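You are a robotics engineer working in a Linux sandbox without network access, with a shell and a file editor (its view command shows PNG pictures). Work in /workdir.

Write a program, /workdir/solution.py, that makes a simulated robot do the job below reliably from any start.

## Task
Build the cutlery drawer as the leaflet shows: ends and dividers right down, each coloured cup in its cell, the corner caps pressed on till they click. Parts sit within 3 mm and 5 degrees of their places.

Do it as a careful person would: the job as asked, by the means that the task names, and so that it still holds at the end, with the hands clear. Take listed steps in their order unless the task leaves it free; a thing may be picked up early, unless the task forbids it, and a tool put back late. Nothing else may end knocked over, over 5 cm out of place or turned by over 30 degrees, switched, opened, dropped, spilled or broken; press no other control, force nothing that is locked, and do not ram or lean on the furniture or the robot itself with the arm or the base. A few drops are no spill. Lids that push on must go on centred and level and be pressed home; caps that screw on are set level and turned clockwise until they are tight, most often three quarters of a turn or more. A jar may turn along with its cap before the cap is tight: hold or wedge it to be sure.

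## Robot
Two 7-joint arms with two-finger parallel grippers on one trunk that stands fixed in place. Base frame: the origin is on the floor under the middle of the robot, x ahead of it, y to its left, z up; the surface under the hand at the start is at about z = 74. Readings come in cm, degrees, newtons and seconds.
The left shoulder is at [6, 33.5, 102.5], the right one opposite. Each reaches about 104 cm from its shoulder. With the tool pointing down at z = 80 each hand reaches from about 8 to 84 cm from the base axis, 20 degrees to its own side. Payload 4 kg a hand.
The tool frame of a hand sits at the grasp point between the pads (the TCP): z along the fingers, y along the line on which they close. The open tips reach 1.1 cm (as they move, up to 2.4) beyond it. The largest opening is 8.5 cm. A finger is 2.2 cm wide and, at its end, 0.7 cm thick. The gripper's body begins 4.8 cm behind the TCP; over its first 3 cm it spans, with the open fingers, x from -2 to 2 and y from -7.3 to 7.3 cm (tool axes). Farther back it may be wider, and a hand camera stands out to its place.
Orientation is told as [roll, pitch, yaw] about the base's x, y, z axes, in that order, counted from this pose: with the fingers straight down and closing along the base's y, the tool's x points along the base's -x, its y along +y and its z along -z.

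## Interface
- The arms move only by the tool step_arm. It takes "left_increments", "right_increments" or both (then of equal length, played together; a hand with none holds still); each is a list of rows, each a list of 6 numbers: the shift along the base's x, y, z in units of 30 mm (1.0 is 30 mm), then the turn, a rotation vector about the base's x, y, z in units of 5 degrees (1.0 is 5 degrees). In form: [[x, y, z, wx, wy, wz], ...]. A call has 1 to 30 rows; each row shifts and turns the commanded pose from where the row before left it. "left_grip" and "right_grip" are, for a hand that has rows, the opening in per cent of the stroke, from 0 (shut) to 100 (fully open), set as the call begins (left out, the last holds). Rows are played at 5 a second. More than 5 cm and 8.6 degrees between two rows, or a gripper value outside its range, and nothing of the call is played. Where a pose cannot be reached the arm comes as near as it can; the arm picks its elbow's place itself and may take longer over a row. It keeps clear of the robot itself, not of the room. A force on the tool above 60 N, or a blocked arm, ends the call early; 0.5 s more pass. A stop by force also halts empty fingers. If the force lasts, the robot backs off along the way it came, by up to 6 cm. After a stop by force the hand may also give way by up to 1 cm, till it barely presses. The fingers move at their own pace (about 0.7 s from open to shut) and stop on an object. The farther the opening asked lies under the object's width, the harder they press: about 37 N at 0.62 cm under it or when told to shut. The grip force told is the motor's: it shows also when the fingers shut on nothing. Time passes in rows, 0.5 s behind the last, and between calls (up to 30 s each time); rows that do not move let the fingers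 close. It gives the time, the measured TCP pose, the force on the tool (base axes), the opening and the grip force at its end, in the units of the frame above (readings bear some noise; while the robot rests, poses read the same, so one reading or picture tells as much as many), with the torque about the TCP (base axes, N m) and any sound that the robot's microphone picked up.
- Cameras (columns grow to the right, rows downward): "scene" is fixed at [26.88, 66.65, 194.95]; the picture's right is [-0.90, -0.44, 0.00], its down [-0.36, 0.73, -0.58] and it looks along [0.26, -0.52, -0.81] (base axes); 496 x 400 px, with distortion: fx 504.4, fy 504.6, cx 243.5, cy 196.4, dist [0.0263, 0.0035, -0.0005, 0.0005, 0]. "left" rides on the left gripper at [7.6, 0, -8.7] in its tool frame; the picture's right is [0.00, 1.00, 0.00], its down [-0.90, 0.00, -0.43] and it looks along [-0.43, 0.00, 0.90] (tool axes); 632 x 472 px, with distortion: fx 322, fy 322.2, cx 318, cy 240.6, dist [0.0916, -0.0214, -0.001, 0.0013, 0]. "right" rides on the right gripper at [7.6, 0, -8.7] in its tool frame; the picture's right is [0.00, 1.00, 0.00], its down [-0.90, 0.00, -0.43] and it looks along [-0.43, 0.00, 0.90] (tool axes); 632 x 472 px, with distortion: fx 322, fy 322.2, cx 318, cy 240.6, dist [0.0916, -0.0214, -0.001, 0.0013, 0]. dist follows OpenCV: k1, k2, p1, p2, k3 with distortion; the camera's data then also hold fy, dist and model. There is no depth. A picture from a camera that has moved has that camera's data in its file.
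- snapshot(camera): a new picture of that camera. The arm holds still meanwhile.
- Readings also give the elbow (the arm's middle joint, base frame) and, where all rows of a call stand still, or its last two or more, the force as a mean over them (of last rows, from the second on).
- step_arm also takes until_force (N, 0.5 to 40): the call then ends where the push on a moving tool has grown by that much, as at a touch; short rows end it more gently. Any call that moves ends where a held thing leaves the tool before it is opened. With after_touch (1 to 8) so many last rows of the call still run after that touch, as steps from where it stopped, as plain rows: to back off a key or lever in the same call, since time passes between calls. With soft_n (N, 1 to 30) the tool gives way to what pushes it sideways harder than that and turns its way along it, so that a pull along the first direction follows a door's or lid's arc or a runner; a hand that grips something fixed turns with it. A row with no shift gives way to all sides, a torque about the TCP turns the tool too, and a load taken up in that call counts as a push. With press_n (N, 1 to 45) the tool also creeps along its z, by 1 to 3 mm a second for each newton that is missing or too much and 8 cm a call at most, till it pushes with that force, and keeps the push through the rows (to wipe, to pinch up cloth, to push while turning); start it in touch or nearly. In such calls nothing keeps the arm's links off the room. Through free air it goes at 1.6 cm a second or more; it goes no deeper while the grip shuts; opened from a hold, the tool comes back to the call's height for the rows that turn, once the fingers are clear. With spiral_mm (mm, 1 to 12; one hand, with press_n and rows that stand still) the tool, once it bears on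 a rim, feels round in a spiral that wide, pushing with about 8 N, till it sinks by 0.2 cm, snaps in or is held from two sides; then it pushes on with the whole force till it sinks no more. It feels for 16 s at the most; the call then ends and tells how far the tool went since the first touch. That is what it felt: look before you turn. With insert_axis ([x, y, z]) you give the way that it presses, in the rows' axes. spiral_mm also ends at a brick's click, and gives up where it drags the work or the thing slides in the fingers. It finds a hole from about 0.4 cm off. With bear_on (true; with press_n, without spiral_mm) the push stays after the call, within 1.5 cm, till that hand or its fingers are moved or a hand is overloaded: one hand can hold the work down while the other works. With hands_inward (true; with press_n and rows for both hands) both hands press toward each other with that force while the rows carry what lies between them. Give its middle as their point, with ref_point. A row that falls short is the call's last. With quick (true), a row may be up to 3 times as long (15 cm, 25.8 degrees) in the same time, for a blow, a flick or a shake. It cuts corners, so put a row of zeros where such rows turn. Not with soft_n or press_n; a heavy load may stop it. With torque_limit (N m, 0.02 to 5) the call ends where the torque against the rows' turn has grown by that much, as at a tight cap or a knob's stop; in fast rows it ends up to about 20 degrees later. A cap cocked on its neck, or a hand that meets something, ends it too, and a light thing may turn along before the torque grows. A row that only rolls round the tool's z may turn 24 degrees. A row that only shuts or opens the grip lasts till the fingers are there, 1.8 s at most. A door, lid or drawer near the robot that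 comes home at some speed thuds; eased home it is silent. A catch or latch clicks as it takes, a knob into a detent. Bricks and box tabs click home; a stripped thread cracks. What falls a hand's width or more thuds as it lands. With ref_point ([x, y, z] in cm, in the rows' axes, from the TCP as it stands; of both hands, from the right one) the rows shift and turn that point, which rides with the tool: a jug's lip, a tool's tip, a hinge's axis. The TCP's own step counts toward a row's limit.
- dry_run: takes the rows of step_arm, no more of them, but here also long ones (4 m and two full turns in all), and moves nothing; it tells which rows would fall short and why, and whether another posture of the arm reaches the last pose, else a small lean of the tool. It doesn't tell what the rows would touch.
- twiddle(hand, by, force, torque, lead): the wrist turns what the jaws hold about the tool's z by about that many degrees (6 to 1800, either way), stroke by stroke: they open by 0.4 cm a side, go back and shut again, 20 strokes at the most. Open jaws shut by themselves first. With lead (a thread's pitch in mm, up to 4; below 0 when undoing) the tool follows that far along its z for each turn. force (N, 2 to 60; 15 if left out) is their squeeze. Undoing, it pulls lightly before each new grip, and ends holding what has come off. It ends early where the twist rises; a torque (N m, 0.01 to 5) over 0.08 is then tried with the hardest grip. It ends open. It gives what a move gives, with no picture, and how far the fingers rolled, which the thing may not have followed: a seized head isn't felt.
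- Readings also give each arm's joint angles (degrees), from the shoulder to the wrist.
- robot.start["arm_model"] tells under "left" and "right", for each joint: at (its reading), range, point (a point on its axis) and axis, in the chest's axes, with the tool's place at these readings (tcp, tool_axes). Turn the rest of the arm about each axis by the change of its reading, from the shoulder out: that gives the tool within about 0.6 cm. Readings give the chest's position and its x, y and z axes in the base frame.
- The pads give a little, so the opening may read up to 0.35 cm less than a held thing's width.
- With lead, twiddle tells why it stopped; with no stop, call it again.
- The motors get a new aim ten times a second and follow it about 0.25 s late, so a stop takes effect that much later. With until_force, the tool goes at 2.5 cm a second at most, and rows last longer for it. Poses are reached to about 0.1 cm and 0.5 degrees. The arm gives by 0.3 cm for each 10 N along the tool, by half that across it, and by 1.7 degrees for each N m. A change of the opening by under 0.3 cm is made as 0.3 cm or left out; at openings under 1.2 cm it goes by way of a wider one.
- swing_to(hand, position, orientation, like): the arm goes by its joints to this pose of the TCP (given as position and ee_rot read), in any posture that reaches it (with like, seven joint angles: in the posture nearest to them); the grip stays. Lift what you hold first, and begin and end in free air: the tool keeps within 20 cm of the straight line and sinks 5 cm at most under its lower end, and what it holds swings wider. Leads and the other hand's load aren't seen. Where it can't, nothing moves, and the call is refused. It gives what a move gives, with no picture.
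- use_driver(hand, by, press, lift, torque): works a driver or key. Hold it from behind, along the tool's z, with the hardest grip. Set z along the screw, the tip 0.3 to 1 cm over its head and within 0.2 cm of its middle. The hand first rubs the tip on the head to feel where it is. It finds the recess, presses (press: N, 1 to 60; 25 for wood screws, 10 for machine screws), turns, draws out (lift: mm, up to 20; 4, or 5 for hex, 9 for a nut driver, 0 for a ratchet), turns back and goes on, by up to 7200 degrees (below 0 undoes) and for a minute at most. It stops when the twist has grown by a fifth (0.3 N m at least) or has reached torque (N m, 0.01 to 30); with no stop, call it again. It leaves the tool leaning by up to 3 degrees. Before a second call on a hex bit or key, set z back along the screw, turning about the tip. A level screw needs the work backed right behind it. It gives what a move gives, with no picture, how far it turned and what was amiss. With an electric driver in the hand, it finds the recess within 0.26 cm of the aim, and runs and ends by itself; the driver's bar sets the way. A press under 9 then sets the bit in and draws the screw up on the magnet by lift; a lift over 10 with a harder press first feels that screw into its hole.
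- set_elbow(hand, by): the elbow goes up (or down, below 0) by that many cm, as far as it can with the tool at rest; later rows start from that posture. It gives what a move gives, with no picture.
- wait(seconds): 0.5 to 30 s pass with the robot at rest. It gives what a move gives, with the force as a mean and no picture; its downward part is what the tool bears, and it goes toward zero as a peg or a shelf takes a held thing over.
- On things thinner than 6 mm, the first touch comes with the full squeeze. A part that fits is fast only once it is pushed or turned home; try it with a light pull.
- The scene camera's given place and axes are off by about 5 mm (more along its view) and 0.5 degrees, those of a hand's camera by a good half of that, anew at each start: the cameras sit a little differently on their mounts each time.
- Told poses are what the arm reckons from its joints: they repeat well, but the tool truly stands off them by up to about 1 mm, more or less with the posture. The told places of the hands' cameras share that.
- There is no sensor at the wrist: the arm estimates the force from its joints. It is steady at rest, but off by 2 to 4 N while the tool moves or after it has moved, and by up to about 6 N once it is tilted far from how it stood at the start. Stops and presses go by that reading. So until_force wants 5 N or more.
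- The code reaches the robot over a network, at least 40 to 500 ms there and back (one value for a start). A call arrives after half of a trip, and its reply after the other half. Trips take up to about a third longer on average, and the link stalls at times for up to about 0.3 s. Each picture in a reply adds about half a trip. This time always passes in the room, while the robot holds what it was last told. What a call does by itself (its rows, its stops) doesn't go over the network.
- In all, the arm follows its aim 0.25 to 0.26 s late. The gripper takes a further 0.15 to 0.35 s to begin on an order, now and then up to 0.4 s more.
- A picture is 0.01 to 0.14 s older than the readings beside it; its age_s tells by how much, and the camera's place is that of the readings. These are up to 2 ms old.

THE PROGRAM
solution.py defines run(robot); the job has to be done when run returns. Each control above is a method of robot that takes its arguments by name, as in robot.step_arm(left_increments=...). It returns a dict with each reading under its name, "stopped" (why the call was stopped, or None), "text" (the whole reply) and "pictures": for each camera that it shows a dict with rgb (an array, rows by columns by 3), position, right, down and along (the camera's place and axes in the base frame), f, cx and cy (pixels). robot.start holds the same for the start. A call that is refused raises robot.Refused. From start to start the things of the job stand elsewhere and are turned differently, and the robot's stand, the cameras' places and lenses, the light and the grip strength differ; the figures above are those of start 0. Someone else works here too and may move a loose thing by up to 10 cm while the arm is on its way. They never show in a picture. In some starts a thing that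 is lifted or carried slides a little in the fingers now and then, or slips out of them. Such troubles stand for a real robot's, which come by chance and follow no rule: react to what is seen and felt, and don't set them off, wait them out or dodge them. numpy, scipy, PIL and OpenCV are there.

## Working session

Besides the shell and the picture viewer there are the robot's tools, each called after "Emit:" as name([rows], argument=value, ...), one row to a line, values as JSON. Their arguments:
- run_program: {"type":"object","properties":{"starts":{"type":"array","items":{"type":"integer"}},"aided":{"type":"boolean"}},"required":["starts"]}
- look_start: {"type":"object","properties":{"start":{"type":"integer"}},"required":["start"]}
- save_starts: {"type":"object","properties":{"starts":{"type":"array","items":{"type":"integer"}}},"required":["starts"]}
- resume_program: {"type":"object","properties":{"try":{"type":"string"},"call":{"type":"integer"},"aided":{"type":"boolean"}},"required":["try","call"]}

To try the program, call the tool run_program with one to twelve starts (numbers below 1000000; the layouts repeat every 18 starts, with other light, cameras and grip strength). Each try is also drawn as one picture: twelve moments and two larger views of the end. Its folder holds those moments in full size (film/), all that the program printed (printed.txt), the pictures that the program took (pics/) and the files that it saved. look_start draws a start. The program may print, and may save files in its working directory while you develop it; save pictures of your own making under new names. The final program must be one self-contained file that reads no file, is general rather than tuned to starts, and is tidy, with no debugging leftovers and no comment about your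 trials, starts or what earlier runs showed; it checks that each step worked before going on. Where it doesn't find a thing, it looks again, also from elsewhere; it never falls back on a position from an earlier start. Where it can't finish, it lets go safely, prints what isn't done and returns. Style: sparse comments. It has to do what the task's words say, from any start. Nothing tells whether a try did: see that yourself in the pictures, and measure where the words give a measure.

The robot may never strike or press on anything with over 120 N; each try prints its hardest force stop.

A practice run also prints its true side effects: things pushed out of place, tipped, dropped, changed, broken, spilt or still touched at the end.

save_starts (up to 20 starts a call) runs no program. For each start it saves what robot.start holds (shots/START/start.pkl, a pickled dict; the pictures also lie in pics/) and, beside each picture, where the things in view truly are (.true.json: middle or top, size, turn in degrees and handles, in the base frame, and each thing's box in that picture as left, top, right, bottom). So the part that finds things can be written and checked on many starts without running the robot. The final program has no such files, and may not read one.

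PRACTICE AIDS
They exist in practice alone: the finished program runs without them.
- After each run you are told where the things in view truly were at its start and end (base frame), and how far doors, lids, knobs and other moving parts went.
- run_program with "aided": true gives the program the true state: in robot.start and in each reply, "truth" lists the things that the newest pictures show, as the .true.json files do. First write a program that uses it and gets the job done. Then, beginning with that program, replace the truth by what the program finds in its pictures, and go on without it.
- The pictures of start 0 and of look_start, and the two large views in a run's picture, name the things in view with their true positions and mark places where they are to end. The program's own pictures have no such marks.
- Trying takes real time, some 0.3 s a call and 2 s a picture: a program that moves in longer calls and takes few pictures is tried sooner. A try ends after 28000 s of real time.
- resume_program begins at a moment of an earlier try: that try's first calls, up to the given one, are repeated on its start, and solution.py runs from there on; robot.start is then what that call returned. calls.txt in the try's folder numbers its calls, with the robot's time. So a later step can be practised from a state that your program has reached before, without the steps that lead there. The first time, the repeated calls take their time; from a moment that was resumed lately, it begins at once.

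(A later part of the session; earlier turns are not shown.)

Emit:
run_program(starts=[138,139,140,141,142,143,144,145,146,147,148,149])

```text
start 138: the program ran to its end; ended at 1394 s after 577 calls; force stops 0; side effects: none; picture: runs/061_start138/film.png
truly, at the start (base frame, cm): drawer shell middle [67.8, -5.6, 78.1], turned -79.0 degrees; drawer back middle [67.6, -31.0, 77.3], turned -90.0 degrees; cutlery drawer front middle [59.8, 27.5, 78.6], turned -85.0 degrees; cross divider middle [73.5, -38.5, 77.2], turned 19.0 degrees; long divider middle [45.3, 0.8, 77.2], turned -91.0 degrees; cross divider middle [74.9, -42.8, 77.2], turned 19.0 degrees; long divider middle [49.8, 0.7, 77.2], turned -91.0 degrees; drawer cup middle [61.0, 36.5, 77.3], turned -90.0 degrees; drawer cup middle [74.1, 45.4, 77.3], turned -157.0 degrees; drawer cup middle [46.8, 38.8, 77.3], turned 170.0 degrees; corner cap middle [41.4, 24.7, 74.6], turned 52.0 degrees; corner cap middle [40.4, 18.6, 74.6], turned -134.0 degrees; corner cap middle [54.4, -34.6, 74.6], turned 11.0 degrees; corner cap middle [58.7, -37.8, 74.6], turned 13.0 degrees; short stand middle [74.2, -40.7, 75.0], turned 19.0 degrees; long stand middle [47.6, 0.8, 75.0], turned -91.0 degrees
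truly, at the end (base frame, cm): drawer shell middle [67.9, -5.5, 78.1], turned -79.0 degrees; drawer back middle [71.4, -23.8, 78.1], turned 101.0 degrees; cutlery drawer front middle [63.7, 15.6, 79.4], turned -79.0 degrees; cross divider middle [70.1, -17.2, 77.5], turned 11.0 degrees; long divider middle [64.7, -6.1, 77.5], turned -79.0 degrees; cross divider middle [68.9, -10.9, 77.5], turned 11.0 degrees; long divider middle [71.0, -4.9, 77.5], turned -79.0 degrees; drawer cup middle [64.4, -21.6, 78.1], turned 102.0 degrees; drawer cup middle [70.7, -20.4, 78.1], turned -168.0 degrees; drawer cup middle [77.1, -19.1, 78.1], turned 101.0 degrees; corner cap middle [54.4, 10.8, 82.2], turned 38.0 degrees; corner cap middle [74.2, 14.7, 82.2], turned 30.0 degrees; corner cap middle [61.5, -25.7, 82.2], turned -28.0 degrees; corner cap middle [81.3, -21.8, 82.2], turned -32.0 degrees; long stand middle [47.5, 0.8, 75.0], turned -91.0 degrees
Trying again with the red cup: the red cup slipped out.

start 139: the program ran to its end; ended at 1404 s after 577 calls; force stops 0; side effects: none; picture: runs/061_start139/film.png
truly, at the start (base frame, cm): drawer shell middle [65.6, -7.5, 78.1], turned -93.0 degrees; drawer back middle [69.0, -31.3, 77.3], turned -88.0 degrees; cutlery drawer front middle [69.4, 19.0, 78.6], turned -93.0 degrees; cross divider middle [65.7, -40.7, 77.2], turned 27.0 degrees; long divider middle [40.6, -2.6, 77.2], turned -87.0 degrees; cross divider middle [67.8, -44.7, 77.2], turned 27.0 degrees; long divider middle [45.1, -2.4, 77.2], turned -87.0 degrees; drawer cup middle [59.9, 47.9, 77.3], turned -48.0 degrees; drawer cup middle [68.5, 37.7, 77.3], turned -27.0 degrees; drawer cup middle [52.4, 34.1, 77.3],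 turned 4.0 degrees; corner cap middle [51.9, 25.1, 74.6], turned 141.0 degrees; corner cap middle [43.0, 26.8, 74.6], turned 140.0 degrees; corner cap middle [42.4, -29.0, 74.6], turned -134.0 degrees; corner cap middle [55.6, -32.7, 74.6], turned 179.0 degrees; long stand middle [42.9, -2.5, 75.0], turned -87.0 degrees; short stand middle [66.8, -42.7, 75.0], turned 27.0 degrees
truly, at the end (base frame, cm): drawer shell middle [65.7, -7.6, 78.1], turned -93.0 degrees; drawer back middle [64.6, -26.2, 78.1], turned 87.0 degrees; cutlery drawer front middle [66.8, 13.9, 79.4], turned -93.0 degrees; cross divider middle [65.0, -19.5, 77.5], turned -3.0 degrees; long divider middle [62.4, -7.4, 77.6], turned -93.0 degrees; cross divider middle [65.4, -13.1, 77.5], turned -3.0 degrees; long divider middle [68.9, -7.7, 77.5], turned -93.0 degrees; drawer cup middle [58.5, -22.3, 78.1], turned -3.0 degrees; drawer cup middle [64.9, -22.6, 78.1], turned -93.0 degrees; drawer cup middle [71.3, -22.9, 78.1], turned -3.0 degrees; corner cap middle [76.7, 10.5, 82.2], turned 158.0 degrees; corner cap middle [56.6, 11.6, 82.2], turned -171.0 degrees; corner cap middle [54.6, -25.6, 82.2], turned -173.0 degrees; corner cap middle [74.8, -26.7, 82.2], turned -144.0 degrees; long stand middle [42.9, -2.5, 75.0], turned -87.0 degrees
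Trying again with a corner cap: the corner cap is not where it was.
Trying again with a corner cap: the corner cap slipped out.

start 140: the program ran to its end; ended at 2458 s after 913 calls; force stops 0; side effects: none; picture: runs/061_start140/film.png
truly, at the start (base frame, cm): drawer shell middle [68.2, 0.0, 78.1], turned 97.0 degrees; drawer back middle [72.3, -29.3, 77.3], turned -101.0 degrees; cutlery drawer front middle [76.0, 29.8, 78.6], turned -87.0 degrees; cross divider middle [59.7, -40.1, 77.2], turned -19.0 degrees; long divider middle [43.1, -10.2, 77.2], turned -80.0 degrees; cross divider middle [58.3, -44.3, 77.2], turned -19.0 degrees; long divider middle [47.5, -9.4, 77.2], turned -80.0 degrees; drawer cup middle [57.0, 31.6, 77.3], turned -47.0 degrees; drawer cup middle [71.6, 47.4, 77.3], turned -134.0 degrees; drawer cup middle [52.1, 42.9, 77.3], turned 97.0 degrees; corner cap middle [47.8, 27.4, 74.6], turned -77.0 degrees; corner cap middle [43.8, 22.4, 74.6], turned -153.0 degrees; corner cap middle [58.7, -24.7, 74.6], turned 143.0 degrees; corner cap middle [52.6, -31.5, 74.6], turned -67.0 degrees; short stand middle [59.0, -42.2, 75.0], turned -19.0 degrees; long stand middle [45.3, -9.8, 75.0], turned -80.0 degrees
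truly, at the end (base frame, cm): drawer shell middle [71.7, -10.1, 78.1], turned 102.0 degrees; drawer back middle [67.9, 8.1, 78.1], turned -78.0 degrees; cutlery drawer front middle [76.2, -31.1, 79.4], turned 102.0 degrees; cross divider middle [59.7, -40.1, 77.2], turned -19.0 degrees; long divider middle [43.1, -10.2, 77.2], turned -80.0 degrees; cross divider middle [58.3, -44.3, 77.2], turned -19.0 degrees; long divider middle [47.5, -9.4, 77.2], turned -80.0 degrees; drawer cup middle [57.0, 31.6, 77.3], turned -47.0 degrees; drawer cup middle [71.6, 47.4, 77.3], turned -134.0 degrees; drawer cup middle [52.1, 42.9, 77.3], turned 97.0 degrees; corner cap middle [47.8, 27.4, 74.6], turned -77.0 degrees; corner cap middle [43.8, 22.4, 74.6], turned -153.0 degrees; corner cap middle [56.8, -24.2, 74.6], turned 145.0 degrees; corner cap middle [52.6, -31.5, 74.6], turned -67.0 degrees
Trying again with the front: the front is not to be seen in the fingers.
Trying again with the front: the front is not to be seen in the fingers.
Trying again with the front: the place of the front is out of reach.
Trying again with the front: the front does not go in.
Trying again with the front: the front does not go in.
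Trying again with the front: the front does not go in.
Trying again with the front: the front is not to be found.
Trying again with the front: the front is not to be found.
Trying again with the front: the front is not to be found.
Trying again with the front: the front is not to be found.
Trying again with the front: the front is not to be found.
Trying again with the front: the front is not to be found.
Not done: the shell is not where it was.
Not done: the front is not in its place.
Not done: a cross divider is not in its place.
Not done: a cross divider is not in its place.
Not done: a long divider is not in its place.
Not done: a long divider is not in its place.
Not done: the teal cup is not in its place.
Not done: the yellow cup is not in its place.
Not done: the red cup is not in its place.
Not done: a corner cap is not in its place.
Not done: a corner cap is not in its place.
Not done: a corner cap is not in its place.
Not done: a corner cap is not in its place.

start 141: the program ran to its end; ended at 1376 s after 575 calls; force stops 0; side effects: none; picture: runs/061_start141/film.png
truly, at the start (base frame, cm): drawer shell middle [73.2, -4.6, 78.1], turned -94.0 degrees; drawer back middle [75.7, -31.3, 77.3], turned -91.0 degrees; cutlery drawer front middle [75.9, 22.0, 78.6], turned 92.0 degrees; cross divider middle [66.8, -39.7, 77.2], turned -15.0 degrees; long divider middle [49.3, -6.2, 77.2], turned -91.0 degrees; cross divider middle [65.6, -44.1, 77.2], turned -15.0 degrees; long divider middle [53.8, -6.3, 77.2], turned -91.0 degrees; drawer cup middle [72.4, 40.9, 77.3], turned 38.0 degrees; drawer cup middle [89.9, 35.3, 77.3], turned 154.0 degrees; drawer cup middle [55.5, 46.1, 77.3], turned -122.0 degrees; corner cap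 middle [51.5, 39.1, 74.6], turned -158.0 degrees; corner cap middle [55.5, 29.3, 74.6], turned 65.0 degrees; corner cap middle [52.2, -27.7, 74.6], turned 44.0 degrees; corner cap middle [58.8, -29.7, 74.6], turned 108.0 degrees; long stand middle [51.5, -6.2, 75.0], turned -91.0 degrees; short stand middle [66.2, -41.9, 75.0], turned -15.0 degrees
truly, at the end (base frame, cm): drawer shell middle [72.5, -5.6, 78.1], turned -95.0 degrees; drawer back middle [70.9, -24.1, 78.1], turned 85.0 degrees; cutlery drawer front middle [74.3, 15.8, 79.4], turned -95.0 degrees; cross divider middle [72.1, -11.1, 77.5], turned -5.0 degrees; long divider middle [69.3, -5.3, 77.5], turned -95.0 degrees; cross divider middle [71.5, -17.4, 77.5], turned -5.0 degrees; long divider middle [75.7, -5.9, 77.5], turned -95.0 degrees; drawer cup middle [65.0, -20.1, 78.1], turned 85.0 degrees; drawer cup middle [71.3, -20.6, 78.1], turned 175.0 degrees; drawer cup middle [77.6, -21.1, 78.1], turned 85.0 degrees; corner cap middle [64.0, 13.8, 82.2], turned -100.0 degrees; corner cap middle [84.1, 12.1, 82.2], turned -8.0 degrees; corner cap middle [60.8, -23.3, 82.2], turned 63.0 degrees; corner cap middle [81.0, -25.0, 82.2], turned -177.0 degrees; long stand middle [51.5, -6.2, 75.0], turned -91.0 degrees; short stand middle [66.2, -41.9, 75.0], turned -15.0 degrees

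start 142: the program ran to its end; ended at 1353 s after 556 calls; force stops 0; side effects: none; picture: runs/061_start142/film.png
truly, at the start (base frame, cm): drawer shell middle [67.2, -7.3, 78.1], turned -86.0 degrees; drawer back middle [62.1, -31.7, 77.3], turned -92.0 degrees; cutlery drawer front middle [64.2, 20.2, 78.6], turned -96.0 degrees; cross divider middle [61.5, -37.9, 77.2], turned -8.0 degrees; long divider middle [43.9, -9.3, 77.2], turned -85.0 degrees; cross divider middle [60.9, -42.4, 77.2], turned -8.0 degrees; long divider middle [48.4, -8.9, 77.2], turned -85.0 degrees; drawer cup middle [49.9, 32.9, 77.3], turned 64.0 degrees; drawer cup middle [78.9, 36.4, 77.3], turned 31.0 degrees; drawer cup middle [46.5, 46.1, 77.3], turned 120.0 degrees; corner cap middle [40.3, 27.0, 74.6], turned 161.0 degrees; corner cap middle [44.0, 17.1, 74.6], turned -145.0 degrees; corner cap middle [39.1, -32.9, 74.6], turned -172.0 degrees; corner cap middle [45.8, -40.1, 74.6], turned -77.0 degrees; short stand middle [61.2, -40.1, 75.0], turned -8.0 degrees; long stand middle [46.2, -9.1, 75.0], turned -85.0 degrees
truly, at the end (base frame, cm): drawer shell middle [67.2, -7.3, 78.1], turned -86.0 degrees; drawer back middle [68.4, -25.8, 78.1], turned 94.0 degrees; cutlery drawer front middle [65.8, 14.2, 79.4], turned -86.0 degrees; cross divider middle [68.0, -19.1, 77.5], turned 4.0 degrees; long divider middle [64.0, -7.5, 77.5], turned -86.0 degrees; cross divider middle [67.6, -12.7, 77.5], turned 4.0 degrees; long divider middle [70.4, -7.0, 77.5], turned -86.0 degrees; drawer cup middle [61.8, -22.8, 78.1], turned 94.0 degrees; drawer cup middle [68.2, -22.4, 78.1], turned 4.0 degrees; drawer cup middle [74.5, -21.9, 78.1],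 turned 5.0 degrees; corner cap middle [55.9, 10.6, 82.2], turned 149.0 degrees; corner cap middle [76.1, 11.9, 82.2], turned 10.0 degrees; corner cap middle [58.3, -26.5, 82.2], turned -118.0 degrees; corner cap middle [78.5, -25.2, 82.2], turned -163.0 degrees; long stand middle [46.2, -9.1, 75.0], turned -85.0 degrees; short stand middle [61.2, -40.1, 75.0], turned -8.0 degrees

start 143: the program ran to its end; ended at 1300 s after 563 calls; force stops 0; side effects: none; picture: runs/061_start143/film.png
truly, at the start (base frame, cm): drawer shell middle [67.8, -16.2, 78.1], turned -89.0 degrees; drawer back middle [65.3, -40.8, 77.3], turned -88.0 degrees; cutlery drawer front middle [68.1, 13.3, 78.6], turned 103.0 degrees; cross divider middle [67.0, -51.3, 77.2], turned 34.0 degrees; long divider middle [43.9, -17.5, 77.2], turned -76.0 degrees; cross divider middle [69.5, -55.0, 77.2], turned 34.0 degrees; long divider middle [48.2, -16.5, 77.2], turned -76.0 degrees; drawer cup middle [62.0, 26.3, 77.3], turned -93.0 degrees; drawer cup middle [85.8, 19.8, 77.3], turned -95.0 degrees; drawer cup middle [46.1, 26.5, 77.3], turned 70.0 degrees; corner cap middle [51.8, 8.8, 74.6], turned 17.0 degrees; corner cap middle [40.1, 12.3, 74.6], turned -133.0 degrees; corner cap middle [54.3, -44.7, 74.6], turned 9.0 degrees; corner cap middle [47.4, -61.0, 74.6], turned 126.0 degrees; long stand middle [46.1, -17.0, 75.0], turned -76.0 degrees; short stand middle [68.2, -53.2, 75.0], turned 34.0 degrees
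truly, at the end (base frame, cm): drawer shell middle [67.8, -16.1, 78.1], turned -89.0 degrees; drawer back middle [68.1, -34.7, 78.1], turned 91.0 degrees; cutlery drawer front middle [67.6, 5.4, 79.4], turned -89.0 degrees; cross divider middle [68.0, -28.0, 77.5], turned 1.0 degrees; long divider middle [64.6, -16.2, 77.5], turned -89.0 degrees; cross divider middle [67.9, -21.6, 77.5], turned 1.0 degrees; long divider middle [71.0, -16.1, 77.5], turned -89.0 degrees; drawer cup middle [61.6, -31.4, 78.1], turned 91.0 degrees; drawer cup middle [67.9, -31.2, 78.1], turned -90.0 degrees; drawer cup middle [74.5, -31.1, 78.1], turned 1.0 degrees; corner cap middle [77.7, 2.6, 82.2], turned 170.0 degrees; corner cap middle [57.5, 2.4, 82.2], turned -163.0 degrees; corner cap middle [78.2, -34.6, 82.2], turned 101.0 degrees; corner cap middle [58.0, -34.8, 82.2], turned 136.0 degrees; long stand middle [46.0, -17.0, 75.0], turned -76.0 degrees

start 144: the program ran to its end; ended at 2359 s after 884 calls; force stops 0; side effects: none; picture: runs/061_start144/film.png
truly, at the start (base frame, cm): drawer shell middle [71.0, -10.9, 78.1], turned -90.0 degrees; drawer back middle [77.4, -36.9, 77.3], turned -92.0 degrees; cutlery drawer front middle [67.7, 18.6, 78.6], turned -112.0 degrees; cross divider middle [66.5, -46.3, 77.2], turned -25.0 degrees; long divider middle [49.7, -13.0, 77.2], turned -100.0 degrees; cross divider middle [64.6, -50.4, 77.2], turned -25.0 degrees; long divider middle [54.1, -13.7, 77.2], turned -100.0 degrees; drawer cup middle [64.6, 35.4, 77.3], turned -90.0 degrees; drawer cup middle [82.0, 32.3, 77.3], turned -98.0 degrees; drawer cup middle [54.3, 32.4, 77.3], turned -111.0 degrees; corner cap middle [47.8, 15.5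, 74.6], turned 176.0 degrees; corner cap middle [50.1, 10.3, 74.6], turned 159.0 degrees; corner cap middle [57.3, -35.9, 74.6], turned 12.0 degrees; corner cap middle [45.1, -41.8, 74.6], turned 98.0 degrees; long stand middle [51.9, -13.4, 75.0], turned -100.0 degrees; short stand middle [65.5, -48.3, 75.0], turned -25.0 degrees
truly, at the end (base frame, cm): drawer shell middle [71.1, -11.0, 78.1], turned -90.0 degrees; drawer back middle [71.0, -29.5, 78.1], turned 90.0 degrees; cutlery drawer front middle [71.2, 10.5, 79.4], turned -90.0 degrees; cross divider middle [71.0, -22.8, 77.5], turned 0.0 degrees; long divider middle [67.9, -10.9, 77.5], turned -90.0 degrees; cross divider middle [71.1, -16.4, 77.5], turned 0.0 degrees; long divider middle [74.3, -11.0, 77.5], turned -90.0 degrees; drawer cup middle [64.7, -25.9, 78.1], turned 0.0 degrees; drawer cup middle [71.1, -26.0, 78.1], turned -1.0 degrees; drawer cup middle [77.5, -26.0, 78.1], turned 180.0 degrees; corner cap middle [81.3, 7.6, 82.2], turned -32.0 degrees; corner cap middle [60.9, -29.5, 82.2], turned -1.0 degrees; corner cap middle [61.1, 7.7, 82.2], turned 167.0 degrees; corner cap middle [81.1, -29.6, 82.2], turned 38.0 degrees; long stand middle [49.9, -14.8, 75.0], turned -105.0 degrees
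Trying again with a cross divider: the cross divider slipped out.
Trying again with a long divider: the long divider slipped out.
Trying again with a long divider: there is no way to bring the long divider to its place.
Trying again with a long divider: there is no way to bring the long divider to its place.
Trying again with a long divider: there is no way to bring the long divider to its place.
Trying again with a long divider: there is no way to bring the long divider to its place.
Trying again with a long divider: there is no way to bring the long divider to its place.

start 145: the program ran to its end; ended at 1337 s after 579 calls; force stops 0; side effects: none; picture: runs/061_start145/film.png
truly, at the start (base frame, cm): drawer shell middle [65.5, -2.0, 78.1], turned -85.0 degrees; drawer back middle [63.0, -25.5, 77.3], turned -90.0 degrees; cutlery drawer front middle [65.1, 29.1, 78.6], turned -104.0 degrees; cross divider middle [66.8, -33.2, 77.2], turned -27.0 degrees; long divider middle [42.1, 8.0, 77.2], turned -98.0 degrees; cross divider middle [64.8, -37.2, 77.2], turned -27.0 degrees; long divider middle [46.6, 7.3, 77.2], turned -98.0 degrees; drawer cup middle [62.9, 45.5, 77.3], turned 87.0 degrees; drawer cup middle [76.6, 41.3, 77.3], turned -85.0 degrees; drawer cup middle [49.1, 45.8, 77.3], turned 88.0 degrees; corner cap middle [55.3, 43.0, 74.6], turned -141.0 degrees; corner cap middle [42.8, 30.6, 74.6], turned -2.0 degrees; corner cap middle [40.9, -18.4, 74.6], turned -166.0 degrees; corner cap middle [45.7, -30.5, 74.6], turned -28.0 degrees; long stand middle [44.3, 7.7, 75.0], turned -98.0 degrees; short stand middle [65.8, -35.2, 75.0], turned -27.0 degrees
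truly, at the end (base frame, cm): drawer shell middle [65.6, -1.9, 78.1], turned -85.0 degrees; drawer back middle [67.3, -20.5, 78.1], turned 95.0 degrees; cutlery drawer front middle [63.5, 19.5, 79.4], turned -85.0 degrees; cross divider middle [66.1, -7.4, 77.5], turned 5.0 degrees; long divider middle [68.7, -1.7, 77.5], turned -85.0 degrees; cross divider middle [66.7, -13.8, 77.5], turned 5.0 degrees; long divider middle [62.4, -2.2, 77.5], turned -85.0 degrees; drawer cup middle [60.7, -17.5, 78.1], turned -85.0 degrees; drawer cup middle [67.0, -17.0, 78.1], turned -174.0 degrees; drawer cup middle [73.4, -16.5, 78.1], turned -175.0 degrees; corner cap middle [73.9, 17.5, 82.2], turned -27.0 degrees; corner cap middle [53.8, 15.7, 82.2], turned 104.0 degrees; corner cap middle [57.3, -21.4, 82.2], turned -81.0 degrees; corner cap middle [77.4, -19.5, 82.2], turned -112.0 degrees; long stand middle [44.3, 7.7, 75.0], turned -98.0 degrees; short stand middle [65.8, -35.2, 75.0], turned -27.0 degrees

start 146: the program ran to its end; ended at 1807 s after 856 calls; force stops 0; side effects: none; picture: runs/061_start146/film.png
truly, at the start (base frame, cm): drawer shell middle [60.2, -8.2, 78.1], turned -106.0 degrees; drawer back middle [65.4, -35.1, 77.3], turned -81.0 degrees; cutlery drawer front middle [53.8, 21.1, 78.6], turned -82.0 degrees; cross divider middle [62.2, -45.1, 77.2], turned 8.0 degrees; long divider middle [34.9, -12.0, 77.2], turned -91.0 degrees; cross divider middle [62.8, -49.5, 77.2], turned 8.0 degrees; long divider middle [39.4, -12.1, 77.2], turned -91.0 degrees; drawer cup middle [54.8, 37.7, 77.3], turned -61.0 degrees; drawer cup middle [80.6, 21.3, 77.3], turned 152.0 degrees; drawer cup middle [39.3, 36.7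, 77.3], turned 90.0 degrees; corner cap middle [37.3, 20.9, 74.6], turned 54.0 degrees; corner cap middle [35.5, 12.2, 74.6], turned -118.0 degrees; corner cap middle [50.2, -40.2, 74.6], turned -77.0 degrees; corner cap middle [38.8, -51.3, 74.6], turned -78.0 degrees; long stand middle [37.2, -12.0, 75.0], turned -91.0 degrees; short stand middle [62.5, -47.3, 75.0], turned 8.0 degrees
truly, at the end (base frame, cm): drawer shell middle [60.2, -8.1, 78.1], turned -106.0 degrees; drawer back middle [55.2, -26.0, 78.1], turned 74.0 degrees; cutlery drawer front middle [66.0, 12.6, 79.4], turned -106.0 degrees; cross divider middle [57.0, -19.6, 77.5], turned -16.0 degrees; long divider middle [57.1, -7.3, 77.5], turned -106.0 degrees; cross divider middle [58.7, -13.4, 77.5], turned -16.0 degrees; long divider middle [63.3, -9.0, 77.5], turned -106.0 degrees; drawer cup middle [50.0, -20.9, 78.1], turned -17.0 degrees; drawer cup middle [56.3, -22.6, 78.1], turned 164.0 degrees; drawer cup middle [62.3, -24.4, 78.1], turned 75.0 degrees; corner cap middle [55.5, 12.5, 82.2], turned -147.0 degrees; corner cap middle [75.0, 7.0, 82.2], turned 29.0 degrees; corner cap middle [64.9, -28.8, 82.2], turned 76.0 degrees; corner cap middle [45.5, -23.3, 82.2], turned -112.0 degrees; long stand middle [37.6, -12.1, 75.0], turned -92.0 degrees
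Trying again with a corner cap: the corner cap slipped out.
Trying again with a corner cap: the corner cap slipped out.
Trying again with a corner cap: the right hand has no free way.
Trying again with a corner cap: the right hand has no free way.
Trying again with a corner cap: the right hand has no free way.

start 147: the program ran to its end; ended at 1554 s after 1052 calls; force stops 0; side effects: none; picture: runs/061_start147/film.png
truly, at the start (base frame, cm): drawer shell middle [62.3, -11.9, 78.1], turned 78.0 degrees; drawer back middle [58.0, -35.5, 77.3], turned -90.0 degrees; cutlery drawer front middle [60.9, 21.9, 78.6], turned -85.0 degrees; cross divider middle [61.7, -44.2, 77.2], turned 33.0 degrees; long divider middle [37.8, -9.7, 77.2], turned -89.0 degrees; cross divider middle [64.1, -47.9, 77.2], turned 33.0 degrees; long divider middle [42.3, -9.6, 77.2], turned -89.0 degrees; drawer cup middle [60.1, 31.8, 77.3], turned -93.0 degrees; drawer cup middle [82.7, 31.7, 77.3], turned 141.0 degrees; drawer cup middle [45.0, 38.1, 77.3], turned 21.0 degrees; corner cap middle [36.6, 25.9, 74.6], turned -119.0 degrees; corner cap middle [59.1, 13.8, 74.6], turned 84.0 degrees; corner cap middle [50.4, -43.9, 74.6], turned 48.0 degrees; corner cap middle [35.7, -34.4, 74.6], turned -23.0 degrees; long stand middle [40.1, -9.7, 75.0], turned -89.0 degrees; short stand middle [62.9, -46.0, 75.0], turned 33.0 degrees
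truly, at the end (base frame, cm): drawer shell middle [62.4, -11.8, 78.1], turned 78.0 degrees; drawer back middle [66.1, 6.4, 78.1], turned -102.0 degrees; cutlery drawer front middle [58.0, -32.9, 79.4], turned 78.0 degrees; cross divider middle [63.4, -6.4, 77.5], turned -12.0 degrees; long divider middle [65.4, -12.4, 77.6], turned 78.0 degrees; cross divider middle [64.7, -0.2, 77.5], turned -12.0 degrees; long divider middle [59.2, -11.1, 77.5], turned 78.0 degrees; drawer cup middle [71.8, 1.7, 78.1], turned 168.0 degrees; drawer cup middle [65.3, 2.9, 78.1], turned 78.0 degrees; drawer cup middle [59.2, 4.3, 78.1], turned -101.0 degrees; corner cap middle [76.0, 4.3, 82.2], turned 147.0 degrees; corner cap middle [56.2, 8.4, 82.2], turned 177.0 degrees; corner cap middle [48.7, -28.0, 82.2], turned 7.0 degrees; corner cap middle [68.5, -32.1, 82.2], turned -125.0 degrees; long stand middle [40.1, -9.7, 75.0], turned -89.0 degrees
Trying again with the front: the front slipped out.
Trying again with the front: the left hand has no free way.
Trying again with the front: the left hand has no free way.
Trying again with the front: the left hand has no free way.
Trying again with the front: the left hand has no free way.
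Trying again with the teal cup: the teal cup slipped out.

start 148: the program ran to its end; ended at 1440 s after 577 calls; force stops 0; side effects: none; picture: runs/061_start148/film.png
truly, at the start (base frame, cm): drawer shell middle [61.2, -15.0, 78.1], turned 79.0 degrees; drawer back middle [61.8, -42.8, 77.3], turned -92.0 degrees; cutlery drawer front middle [60.1, 14.1, 78.6], turned -97.0 degrees; cross divider middle [57.7, -50.6, 77.2], turned 14.0 degrees; long divider middle [35.3, -17.5, 77.2], turned -91.0 degrees; cross divider middle [58.8, -55.0, 77.2], turned 14.0 degrees; long divider middle [39.8, -17.6, 77.2], turned -91.0 degrees; drawer cup middle [55.6, 26.6, 77.3], turned -21.0 degrees; drawer cup middle [74.6, 29.9, 77.3], turned -129.0 degrees; drawer cup middle [41.8, 21.8, 77.3], turned -101.0 degrees; corner cap middle [39.6, 13.8, 74.6], turned -29.0 degrees; corner cap middle [33.4, 4.0, 74.6], turned 59.0 degrees; corner cap middle [45.4, -40.6, 74.6], turned -69.0 degrees; corner cap middle [36.8, -42.2, 74.6], turned 135.0 degrees; short stand middle [58.2, -52.8, 75.0], turned 14.0 degrees; long stand middle [37.5, -17.5, 75.0], turned -91.0 degrees
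truly, at the end (base frame, cm): drawer shell middle [61.3, -14.9, 78.1], turned 79.0 degrees; drawer back middle [65.0, 3.4, 78.1], turned -101.0 degrees; cutlery drawer front middle [57.0, -36.0, 79.4], turned 79.0 degrees; cross divider middle [62.4, -9.5, 77.5], turned -12.0 degrees; long divider middle [64.4, -15.5, 77.5], turned 79.0 degrees; cross divider middle [63.6, -3.2, 77.6], turned 169.0 degrees; long divider middle [58.1, -14.2, 77.5], turned 79.0 degrees; drawer cup middle [70.4, -1.4, 78.1], turned -12.0 degrees; drawer cup middle [64.2, -0.2, 78.1], turned -101.0 degrees; drawer cup middle [58.0, 1.1, 78.1], turned -11.0 degrees; corner cap middle [55.1, 5.3, 82.2], turned -146.0 degrees; corner cap middle [74.9, 1.3, 82.2], turned 108.0 degrees; corner cap middle [47.7, -31.1, 82.2], turned -151.0 degrees; corner cap middle [67.5, -35.1, 82.2], turned -131.0 degrees; long stand middle [37.6, -17.5, 75.0], turned -91.0 degrees
Trying again with a cross divider: the cross divider slipped out.
Trying again with the red cup: the red cup slipped out.

start 149: the program ran to its end; ended at 1286 s after 539 calls; force stops 0; side effects: none; picture: runs/061_start149/film.png
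truly, at the start (base frame, cm): drawer shell middle [51.9, -4.3, 78.1], turned 87.0 degrees; drawer back middle [53.8, -28.4, 77.3], turned -93.0 degrees; cutlery drawer front middle [62.7, 25.9, 78.6], turned -89.0 degrees; cross divider middle [60.1, -35.7, 77.2], turned 11.0 degrees; long divider middle [30.5, -10.7, 77.2], turned -87.0 degrees; cross divider middle [61.0, -40.1, 77.2], turned 11.0 degrees; long divider middle [35.0, -10.4, 77.2], turned -87.0 degrees; drawer cup middle [43.5, 27.4, 77.3], turned -83.0 degrees; drawer cup middle [71.0, 39.4, 77.3], turned 180.0 degrees; drawer cup middle [41.9, 37.3, 77.3], turned -159.0 degrees; corner cap middle [31.4, 31.3, 74.6], turned -89.0 degrees; corner cap middle [31.2, 19.3, 74.6], turned -110.0 degrees; corner cap middle [38.8, -40.1, 74.6], turned 100.0 degrees; corner cap middle [43.6, -54.8, 74.6], turned -60.0 degrees; short stand middle [60.5, -37.9, 75.0], turned 11.0 degrees; long stand middle [32.7, -10.6, 75.0], turned -87.0 degrees
truly, at the end (base frame, cm): drawer shell middle [52.1, -4.4, 78.1], turned 87.0 degrees; drawer back middle [53.0, 14.2, 78.1], turned -93.0 degrees; cutlery drawer front middle [51.0, -25.8, 79.4], turned 87.0 degrees; cross divider middle [52.3, 1.1, 77.5], turned -3.0 degrees; long divider middle [55.2, -4.5, 77.5], turned 87.0 degrees; cross divider middle [52.7, 7.5, 77.5], turned -3.0 degrees; long divider middle [48.9, -4.2, 77.5], turned 87.0 degrees; drawer cup middle [59.2, 10.4, 78.1], turned -92.0 degrees; drawer cup middle [52.7, 10.8, 78.1], turned 87.0 degrees; drawer cup middle [46.4, 11.1, 78.1], turned 86.0 degrees; corner cap middle [63.1, 13.7, 82.2], turned 19.0 degrees; corner cap middle [42.9, 14.7, 82.2], turned -131.0 degrees; corner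 cap middle [41.1, -22.5, 82.2], turned -162.0 degrees; corner cap middle [61.3, -23.4, 82.2], turned 8.0 degrees; long stand middle [32.6, -10.6, 75.0], turned -86.0 degrees
```

```bash
cd /workdir/runs; sed -n 36,175p 061_start140/log.txt | sed 's/cannot follow \(left\|right\).*/cannot \1/' | uniq -c | cut -c6-175
```

```text
 1    in hand 0.94 [-0.03 -0.   -0.01 -0.07  0.06  0.06] [ 0.02 -0.03  0.06 -0.01 -0.03 -0.01] [68.09  0.25 73.99]
 1    at -0.06 -0.09 0.08 [-0.01  0.06  0.07  0.07  0.09 -0.09]
 1    seen 25 shell [68.06  0.28 74.  ] 96.7 0.96
 1    inspect back 0.97 0.0 0.04 [ 0.01 -0.04 -0.   -0.38 -0.04 -0.02]
 1 == 1 the front clock 160.4 cpu 98 mem 228 261
 1  plan the front 9.37 left table 1.6 [68. 40. 74.]
 1    seen 26 front [76.12 26.98 73.97] -87.42 0.97
 1    seen 27 front [76.14 26.94 73.96] -87.47 0.94
 1    round [-0.02  0.1   0.05  0.01 -0.2   0.01]
 1    gripped 1.61 1.6
 1    in hand 0.73 [-0.08 -0.03 -0.09 -0.07  0.43  0.02] [-0.07 -0.1  -0.01 -0.13  0.08  0.03] [68.07  0.26 74.  ]
 1    down [ 0.08  0.06 -0.16  0.11  0.07 -0.14]
 1  plan the front 4.35 left seat 1.6 [ 70.24 -18.21  74.8 ]
 1    seen 30 front [68.03 40.14 73.99] 39.75 0.95
 1    seen 31 front [68.05 40.12 73.98] 39.65 0.96
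 1    round [-0.05  0.07 -0.01  0.13 -0.15 -0.17]
 1    gripped 1.61 1.6
 1    seen 33 shell [68.09  0.31 73.97] 96.78 0.94
 1    groped 0.27
 1    in hand 0.27 [  4.99   0.75   1.28  12.13  -9.3  -23.36] [-0.01  0.   -0.02  0.01  0.01  0.  ] [68.13  0.32 73.98]
 1 !! the front is not to be seen in the fingers
 1 == 2 the front clock 280.6 cpu 112 mem 228 261
 1  plan the front 4.13 left seat 1.6 [ 70.33 -18.15  74.78]
 1    seen 35 shell [68.07  0.28 73.99] 96.76 0.94
 1    groped 0.19
 1    in hand 0.19 [  2.32  -0.8    0.55  -6.58   1.8  -17.71] [-0.01 -0.02 -0.02 -0.02 -0.   -0.  ] [68.11  0.25 74.01]
 1 !! the front is not to be seen in the fingers
 1 == 3 the front clock 297.2 cpu 122 mem 228 261
 1  plan the front 7.17 left seat 1.6 [ 70.31 -18.22  74.79]
 1    seen 37 shell [68.04  0.28 73.99] 96.79 0.94
 1    groped 0.36
 1    in hand 0.36 [  0.11  -0.76   1.49 -14.28  22.54 -21.05] [-0.01  0.01 -0.03 -0.02  0.01  0.  ] [68.09  0.3  74.02]
 1    at 13.98 7.05 4.74 [ -0.13   0.83 -10.51  14.41 -22.42  20.71]
 1 !! the place of the front is out of reach
 1 == 4 the front clock 312.5 cpu 131 mem 228 261
 1     left 320.4 stopped in row 14 (left hand): force  [ 0.9 -0.4 -2.3] 1.61
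 1     elbow off right 367.6 [ 31.4  -17.31 132.1 ] [ 25.25 -35.44 139.87] [ 33.7  44.4  77.   84.6 -65.6  84.7 -89.9] [ 62.82 -30.04 100.3 ]
 1    search 42 5 front 0.94 [ 77.15 -27.14  76.98] -88.07 126.77
 1  plan the front 19.94 left air 3.7 [54. 12. 99.]
 1    seen 43 front [ 76.89 -25.04  81.88] -88.01 0.91
 1    seen 44 front [ 76.88 -25.06  81.87] -87.97 0.91
 1    round [-0.1   0.04 -0.04 -0.06  0.13 -0.34]
 1    gripped 3.63 3.7
 1     travel miss left [-0.11  0.31 -1.37 -0.11  0.25 -0.96] 195.7 (array(40.22), np.float64(75.89075843935339), np.float64(194.1733010139098))
 1    in hand 0.65 [-0.   -0.21  0.13 -0.61 -0.44 -0.13] [-0.09 -0.11  0.07  0.03 -0.02 -0.03] [68.15  0.25 74.  ]
 1    round [-0.1  -0.    0.   -0.05 -0.08  0.05]
 1    gripped 1.61 1.6
 1  plan the front 0.0 right seat 1.6 [ 70.34 -18.22  74.8 ]
 1    seen 48 shell [69.33 -1.23 74.08] 95.14 0.36
 1    in hand 0.76 [  1.67   0.22  -0.27   1.51 -10.8   -0.47] [-0.01 -0.01 -0.01 -0.   -0.01 -0.02] [69.36 -1.2  74.14]
 1    at 10.58 7.03 2.03 [-0.85 -1.83 -8.81 -2.02 10.45 -0.68]
 1    seen 50 shell [68.88 -2.5  74.03] 96.81 0.37
 1    in hand 0.92 [ 0.07 -0.04 -0.09 -0.3  -0.66  0.39] [ 0.01 -0.03 -0.08 -0.01 -0.   -0.02] [68.87 -2.48 74.05]
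 1    at 7.56 7.28 1.19 [-0.23 -1.09 -7.42  0.44  0.91  0.5 ]
 1    seen 52 shell [67.86 -2.74 74.02] 99.2 0.48
 1    in hand 0.91 [ 0.03 -0.    0.   -0.07 -0.04 -0.06] [ 0.03 -0.01 -0.05  0.03 -0.06 -0.06] [67.68 -2.92 74.  ]
 1    at 7.56 7.52 0.82 [-0.31 -0.33 -7.54  0.1  -0.11  2.72]
 1    seen 54 shell [67.47 -2.85 74.11] 100.7 0.94
 1    in hand 0.82 [-0.01  0.01  0.03  0.14 -0.01 -0.01] [ 0.08  0.06  0.07  0.14 -0.08 -0.16] [67.47 -3.01 74.08]
 1    at 7.5 7.4 0.37 [ 0.21 -0.03 -7.45 -0.06  0.3   1.46]
 1    seen 56 shell [67.4  -3.14 74.01] 101.02 0.92
 1    in hand 0.96 [-0.03 -0.02 -0.01 -0.16  0.09  0.04] [ 0.03 -0.   -0.01  0.06 -0.01 -0.06] [67.39 -3.17 73.99]
 1    at 7.69 7.57 0.09 [ 0.02 -0.04 -7.63  0.55 -0.26  0.28]
 1    in hand 0.98 [ 0.27 -0.08 -0.03 -0.54 -2.04  0.04] [ 0.04  0.   -0.03  0.03 -0.01 -0.04] [67.46 -3.2  73.97]
 1    at 6.06 5.45 0.16 [-0.12  0.05 -5.75  0.45  1.93 -0.16]
 1    seen 60 shell [67.45 -3.16 74.01] 101.18 0.92
 1    in hand 0.97 [ 0.02 -0.03 -0.02 -0.23 -0.18  0.07] [ 0.04 -0.03 -0.01  0.04 -0.02 -0.07] [67.45 -3.2  73.99]
 1    at 6.97 6.88 0.14 [-0.11 -0.06 -6.92 -0.13  0.26 -0.21]
 1    seen 62 shell [67.46 -3.15 74.01] 101.2 0.91
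 1    in hand 0.96 [ 0.   -0.   -0.   -0.01  0.02  0.02] [ 0.03 -0.   -0.03  0.06 -0.01 -0.06] [67.43 -3.15 73.97]
 1    at 7.59 7.52 0.13 [-0.08  0.05 -7.56 -0.01  0.2   0.3 ]
 1    in hand 0.97 [-0.    0.    0.01 -0.01  0.01 -0.05] [ 0.02 -0.01 -0.01  0.04 -0.01 -0.07] [67.42 -3.18 73.99]
 1    at 5.82 5.75 0.09 [ 0.02  0.07 -5.79  0.35 -0.15 -0.12]
 1    in hand 0.98 [-0.01 -0.01 -0.02 -0.09  0.05 -0.01] [ 0.02  0.01 -0.02 -0.02 -0.01 -0.01] [67.4  -3.15 73.99]
 1    at 2.44 2.41 0.04 [ 0.01  0.03 -2.43 -0.08 -0.08 -0.02]
 1    in hand 0.97 [-0.09 -0.02 -0.   -0.12  0.69 -0.  ] [-0.01  0.01  0.   -0.   -0.02 -0.03] [67.38 -3.12 73.99]
 1    at 0.38 0.13 0.1 [ 0.03  0.09 -0.25  0.12 -0.75 -0.04]
 1    in hand 0.98 [-0.17 -0.01  0.03 -0.03  1.21 -0.05] [ 0.    0.02  0.01 -0.   -0.03 -0.04] [67.39 -3.11 74.  ]
 1    at 0.39 0.12 0.09 [ 0.02  0.08 -0.25  0.08 -0.78 -0.01]
 1    in hand 0.97 [-0.08 -0.02  0.01 -0.17  0.6  -0.07] [ 0.02  0.04  0.02  0.02 -0.03 -0.03] [67.31 -3.05 74.01]
 1    at 0.38 0.11 0.1 [ 0.03  0.09 -0.24  0.2  -0.79  0.04]
 1    in hand 0.97 [-0.12 -0.02  0.   -0.12  0.82  0.09] [ 0.01  0.01  0.    0.01 -0.03 -0.04] [67.29 -3.05 73.99]
 1    at 0.38 0.11 0.11 [ 0.03  0.1  -0.24  0.24 -0.76  0.02]
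 1    in hand 0.97 [-0.03 -0.07 -0.03 -0.53  0.32 -0.19] [ 0.02  0.03  0.01  0.   -0.03 -0.05] [67.21 -3.06 73.99]
 1    at 0.6 0.34 0.15 [ 0.07 -0.1  -0.47  0.46 -0.71 -0.15]
 1    in hand 0.98 [-0.13  0.01  0.    0.05  0.95  0.1 ] [ 0.02  0.01  0.02 -0.02 -0.03 -0.03] [67.22 -3.09 74.01]
 1    at 0.39 0.14 0.14 [ 0.07 -0.12 -0.26 -0.02 -0.77 -0.01]
 1    in hand 0.98 [-0.07 -0.01 -0.02 -0.08  0.46  0.04] [ 0.02  0.04  0.02 -0.01 -0.01 -0.04] [67.14 -3.06 74.01]
 1    at 0.84 0.6 0.06 [ 0.02  0.05 -0.72 -0.1  -0.74  0.03]
 1    in hand 0.97 [-0.13 -0.02 -0.   -0.17  1.05  0.09] [ 0.03  0.01  0.02 -0.   -0.03 -0.05] [67.13 -3.03 74.02]
 1    at 0.37 0.1 0.13 [ 0.03  0.12 -0.23  0.42 -0.73  0.02]
 1    in hand 0.98 [-0.16 -0.05  0.02 -0.35  1.3  -0.17] [ 0.04  0.04  0.02  0.02 -0.04 -0.04] [67.15 -3.   74.01]
 1    at 0.37 0.11 0.12 [ 0.03  0.11 -0.24  0.37 -0.72  0.01]
 1    in hand 0.98 [-0.06 -0.03 -0.01 -0.23  0.36  0.09] [ 0.04  0.02  0.02  0.02 -0.03 -0.02] [67.09 -3.   74.  ]
 1    at 0.37 0.1 0.11 [ 0.04  0.11 -0.23  0.28 -0.75 -0.  ]
 1    in hand 0.98 [-0.1  -0.02  0.01 -0.15  0.77 -0.15] [ 0.04  0.04  0.02  0.01 -0.03 -0.03] [67.07 -2.98 74.01]
 1    at 0.38 0.1 0.11 [ 0.04  0.1  -0.24  0.36 -0.76  0.02]
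 1    in hand 0.93 [-0.02 -0.05 -0.01 -0.37  0.21 -0.22] [ 0.02  0.05  0.01  0.02 -0.03 -0.04] [66.92 -2.95 74.  ]
 1    at 0.41 0.19 0.05 [ 0.05  0.02 -0.3   0.33 -0.61 -0.02]
 1    in hand 0.97 [-0.12 -0.09 -0.03 -0.65  0.84  0.11] [ 0.02  0.02  0.01  0.   -0.03 -0.03] [66.91 -2.9  74.  ]
 1    at 0.37 0.11 0.14 [ 0.03  0.11 -0.24  0.6  -0.66 -0.13]
 1 !! the front does not go in
 1 == 5 the front clock 596.9 cpu 316 mem 228 261
 1  plan the front 0.97 right seat 1.6 [ 70.22 -21.2   74.8 ]
 1    seen 94 shell [66.8  -2.59 74.01] 100.9 0.93
 1    in hand 0.87 [ 0.08  0.2  -0.16  1.27 -0.1   0.42] [ 0.07  0.04 -0.01  0.09 -0.04 -0.08] [66.82 -2.63 74.02]
 1    at 8.58 8.47 0.02 [-0.02  0.01 -8.53 -1.41  0.05  0.01]
 1    seen 96 shell [66.78 -2.59 74.02] 100.92 0.9
 1    in hand 0.9 [ 0.01  0.01 -0.    0.04  0.    0.02] [ 0.05  0.06 -0.    0.06 -0.03 -0.06] [66.79 -2.63 74.03]
 1    at 7.51 7.44 0.11 [ 0.05 -0.02 -7.48 -0.18 -0.24 -0.38]
 1    seen 98 shell [66.8  -2.61 74.01] 100.9 0.93
 1    in hand 0.91 [-0.1   0.14  0.06  1.01  0.69  0.11] [ 0.06  0.06 -0.01  0.05 -0.04 -0.08] [66.81 -2.63 74.02]
 1    at 6.7 6.66 0.14 [-0.03 -0.12 -6.68 -1.1  -0.09  0.1 ]
 1    seen 100 shell [66.78 -2.6  74.02] 100.89 0.91
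 1    in hand 0.87 [ 0.04 -0.04 -0.01 -0.27 -0.26 -0.01] [ 0.05  0.05  0.    0.06 -0.04 -0.06] [66.79 -2.62 74.03]
 1    at 7.54 7.49 0.05 [-0.03 -0.03 -7.51 -0.23  0.12 -0.03]
 1    in hand 0.88 [ 0.    0.    0.01  0.02 -0.   -0.01] [ 0.06  0.03 -0.01  0.05 -0.03 -0.04] [66.79 -2.66 74.01]
 1    at 5.85 5.81 0.08 [ 0.    0.06 -5.83  0.36 -0.06  0.1 ]
 1    in hand 0.88 [ 0.01 -0.07 -0.06 -0.46 -0.04 -0.03] [ 0.02  0.07 -0.02  0.    0.03 -0.05] [66.74 -2.63 73.99]
 1    at 2.4 2.39 0.09 [-0.05  0.05 -2.39  0.27  0.02  0.14]
 1    in hand 0.88 [-0.16 -0.06 -0.02 -0.42  1.14 -0.05] [ 0.03  0.06  0.02  0.02  0.02 -0.02] [66.75 -2.62 74.02]
 1    at 0.4 0.15 0.08 [ 0.02  0.06 -0.27  0.53 -0.64  0.13]
 1    in hand 0.89 [-0.18 -0.04  0.06 -0.28  1.05 -0.02] [ 0.01  0.04  0.    0.02  0.02 -0.03] [66.73 -2.64 74.  ]
 1    at 0.4 0.15 0.08 [ 0.03  0.06 -0.28  0.46 -0.66  0.11]
 1    in hand 0.88 [-0.02 -0.07 -0.   -0.49  0.21 -0.14] [ 0.02  0.05 -0.02  0.03  0.02 -0.03] [66.69 -2.62 73.99]
 1    at 0.4 0.14 0.07 [ 0.03  0.05 -0.27  0.41 -0.72  0.12]
 1    in hand 0.86 [-0.08 -0.03 -0.   -0.2   0.68 -0.13] [ 0.02  0.06  0.02  0.03  0.03 -0.02] [66.67 -2.59 74.02]
 1    at 0.41 0.13 0.08 [ 0.02  0.06 -0.27  0.4  -0.76  0.11]
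 1    in hand 0.88 [-0.02 -0.08 -0.04 -0.56  0.28 -0.19] [ 0.03  0.05  0.    0.02  0.02 -0.05] [66.56 -2.61 74.  ]
 1    at 0.57 0.41 0.1 [-0.02  0.09 -0.49  0.56 -0.39 -0.08]
 1    in hand 0.88 [-0.13 -0.06 -0.01 -0.41  0.85  0.04] [ 0.02  0.04  0.01  0.01  0.03 -0.02] [66.56 -2.62 74.01]
 1    at 0.4 0.15 0.09 [ 0.01  0.08 -0.28  0.54 -0.64 -0.07]
 1    in hand 0.87 [-0.02 -0.   -0.01 -0.04  0.14  0.05] [-0.    0.05  0.02  0.01  0.03 -0.03] [66.47 -2.56 74.  ]
 1    at 0.71 0.44 0.07 [ 0.01  0.07 -0.57  0.11 -0.77  0.04]
 1    in hand 0.88 [-0.16 -0.09 -0.05 -0.65  1.14 -0.03] [ 0.01  0.06  0.03  0.02  0.02 -0.02] [66.47 -2.53 74.02]
 1    at 0.4 0.15 0.08 [ 0.02  0.07 -0.28  0.49 -0.66 -0.01]
 1    in hand 0.9 [-0.18 -0.08 -0.   -0.49  1.27 -0.09] [ 0.02  0.06  0.02  0.01  0.02 -0.02] [66.47 -2.53 74.01]
 1    at 0.4 0.16 0.08 [ 0.02  0.07 -0.28  0.39 -0.67 -0.03]
 1    in hand 0.9 [-0.04 -0.06 -0.01 -0.36  0.27 -0.08] [ 0.02  0.06 -0.    0.01  0.02 -0.01] [66.38 -2.5  74.  ]
 1    at 0.39 0.16 0.08 [ 0.02  0.07 -0.28  0.4  -0.64 -0.03]
```

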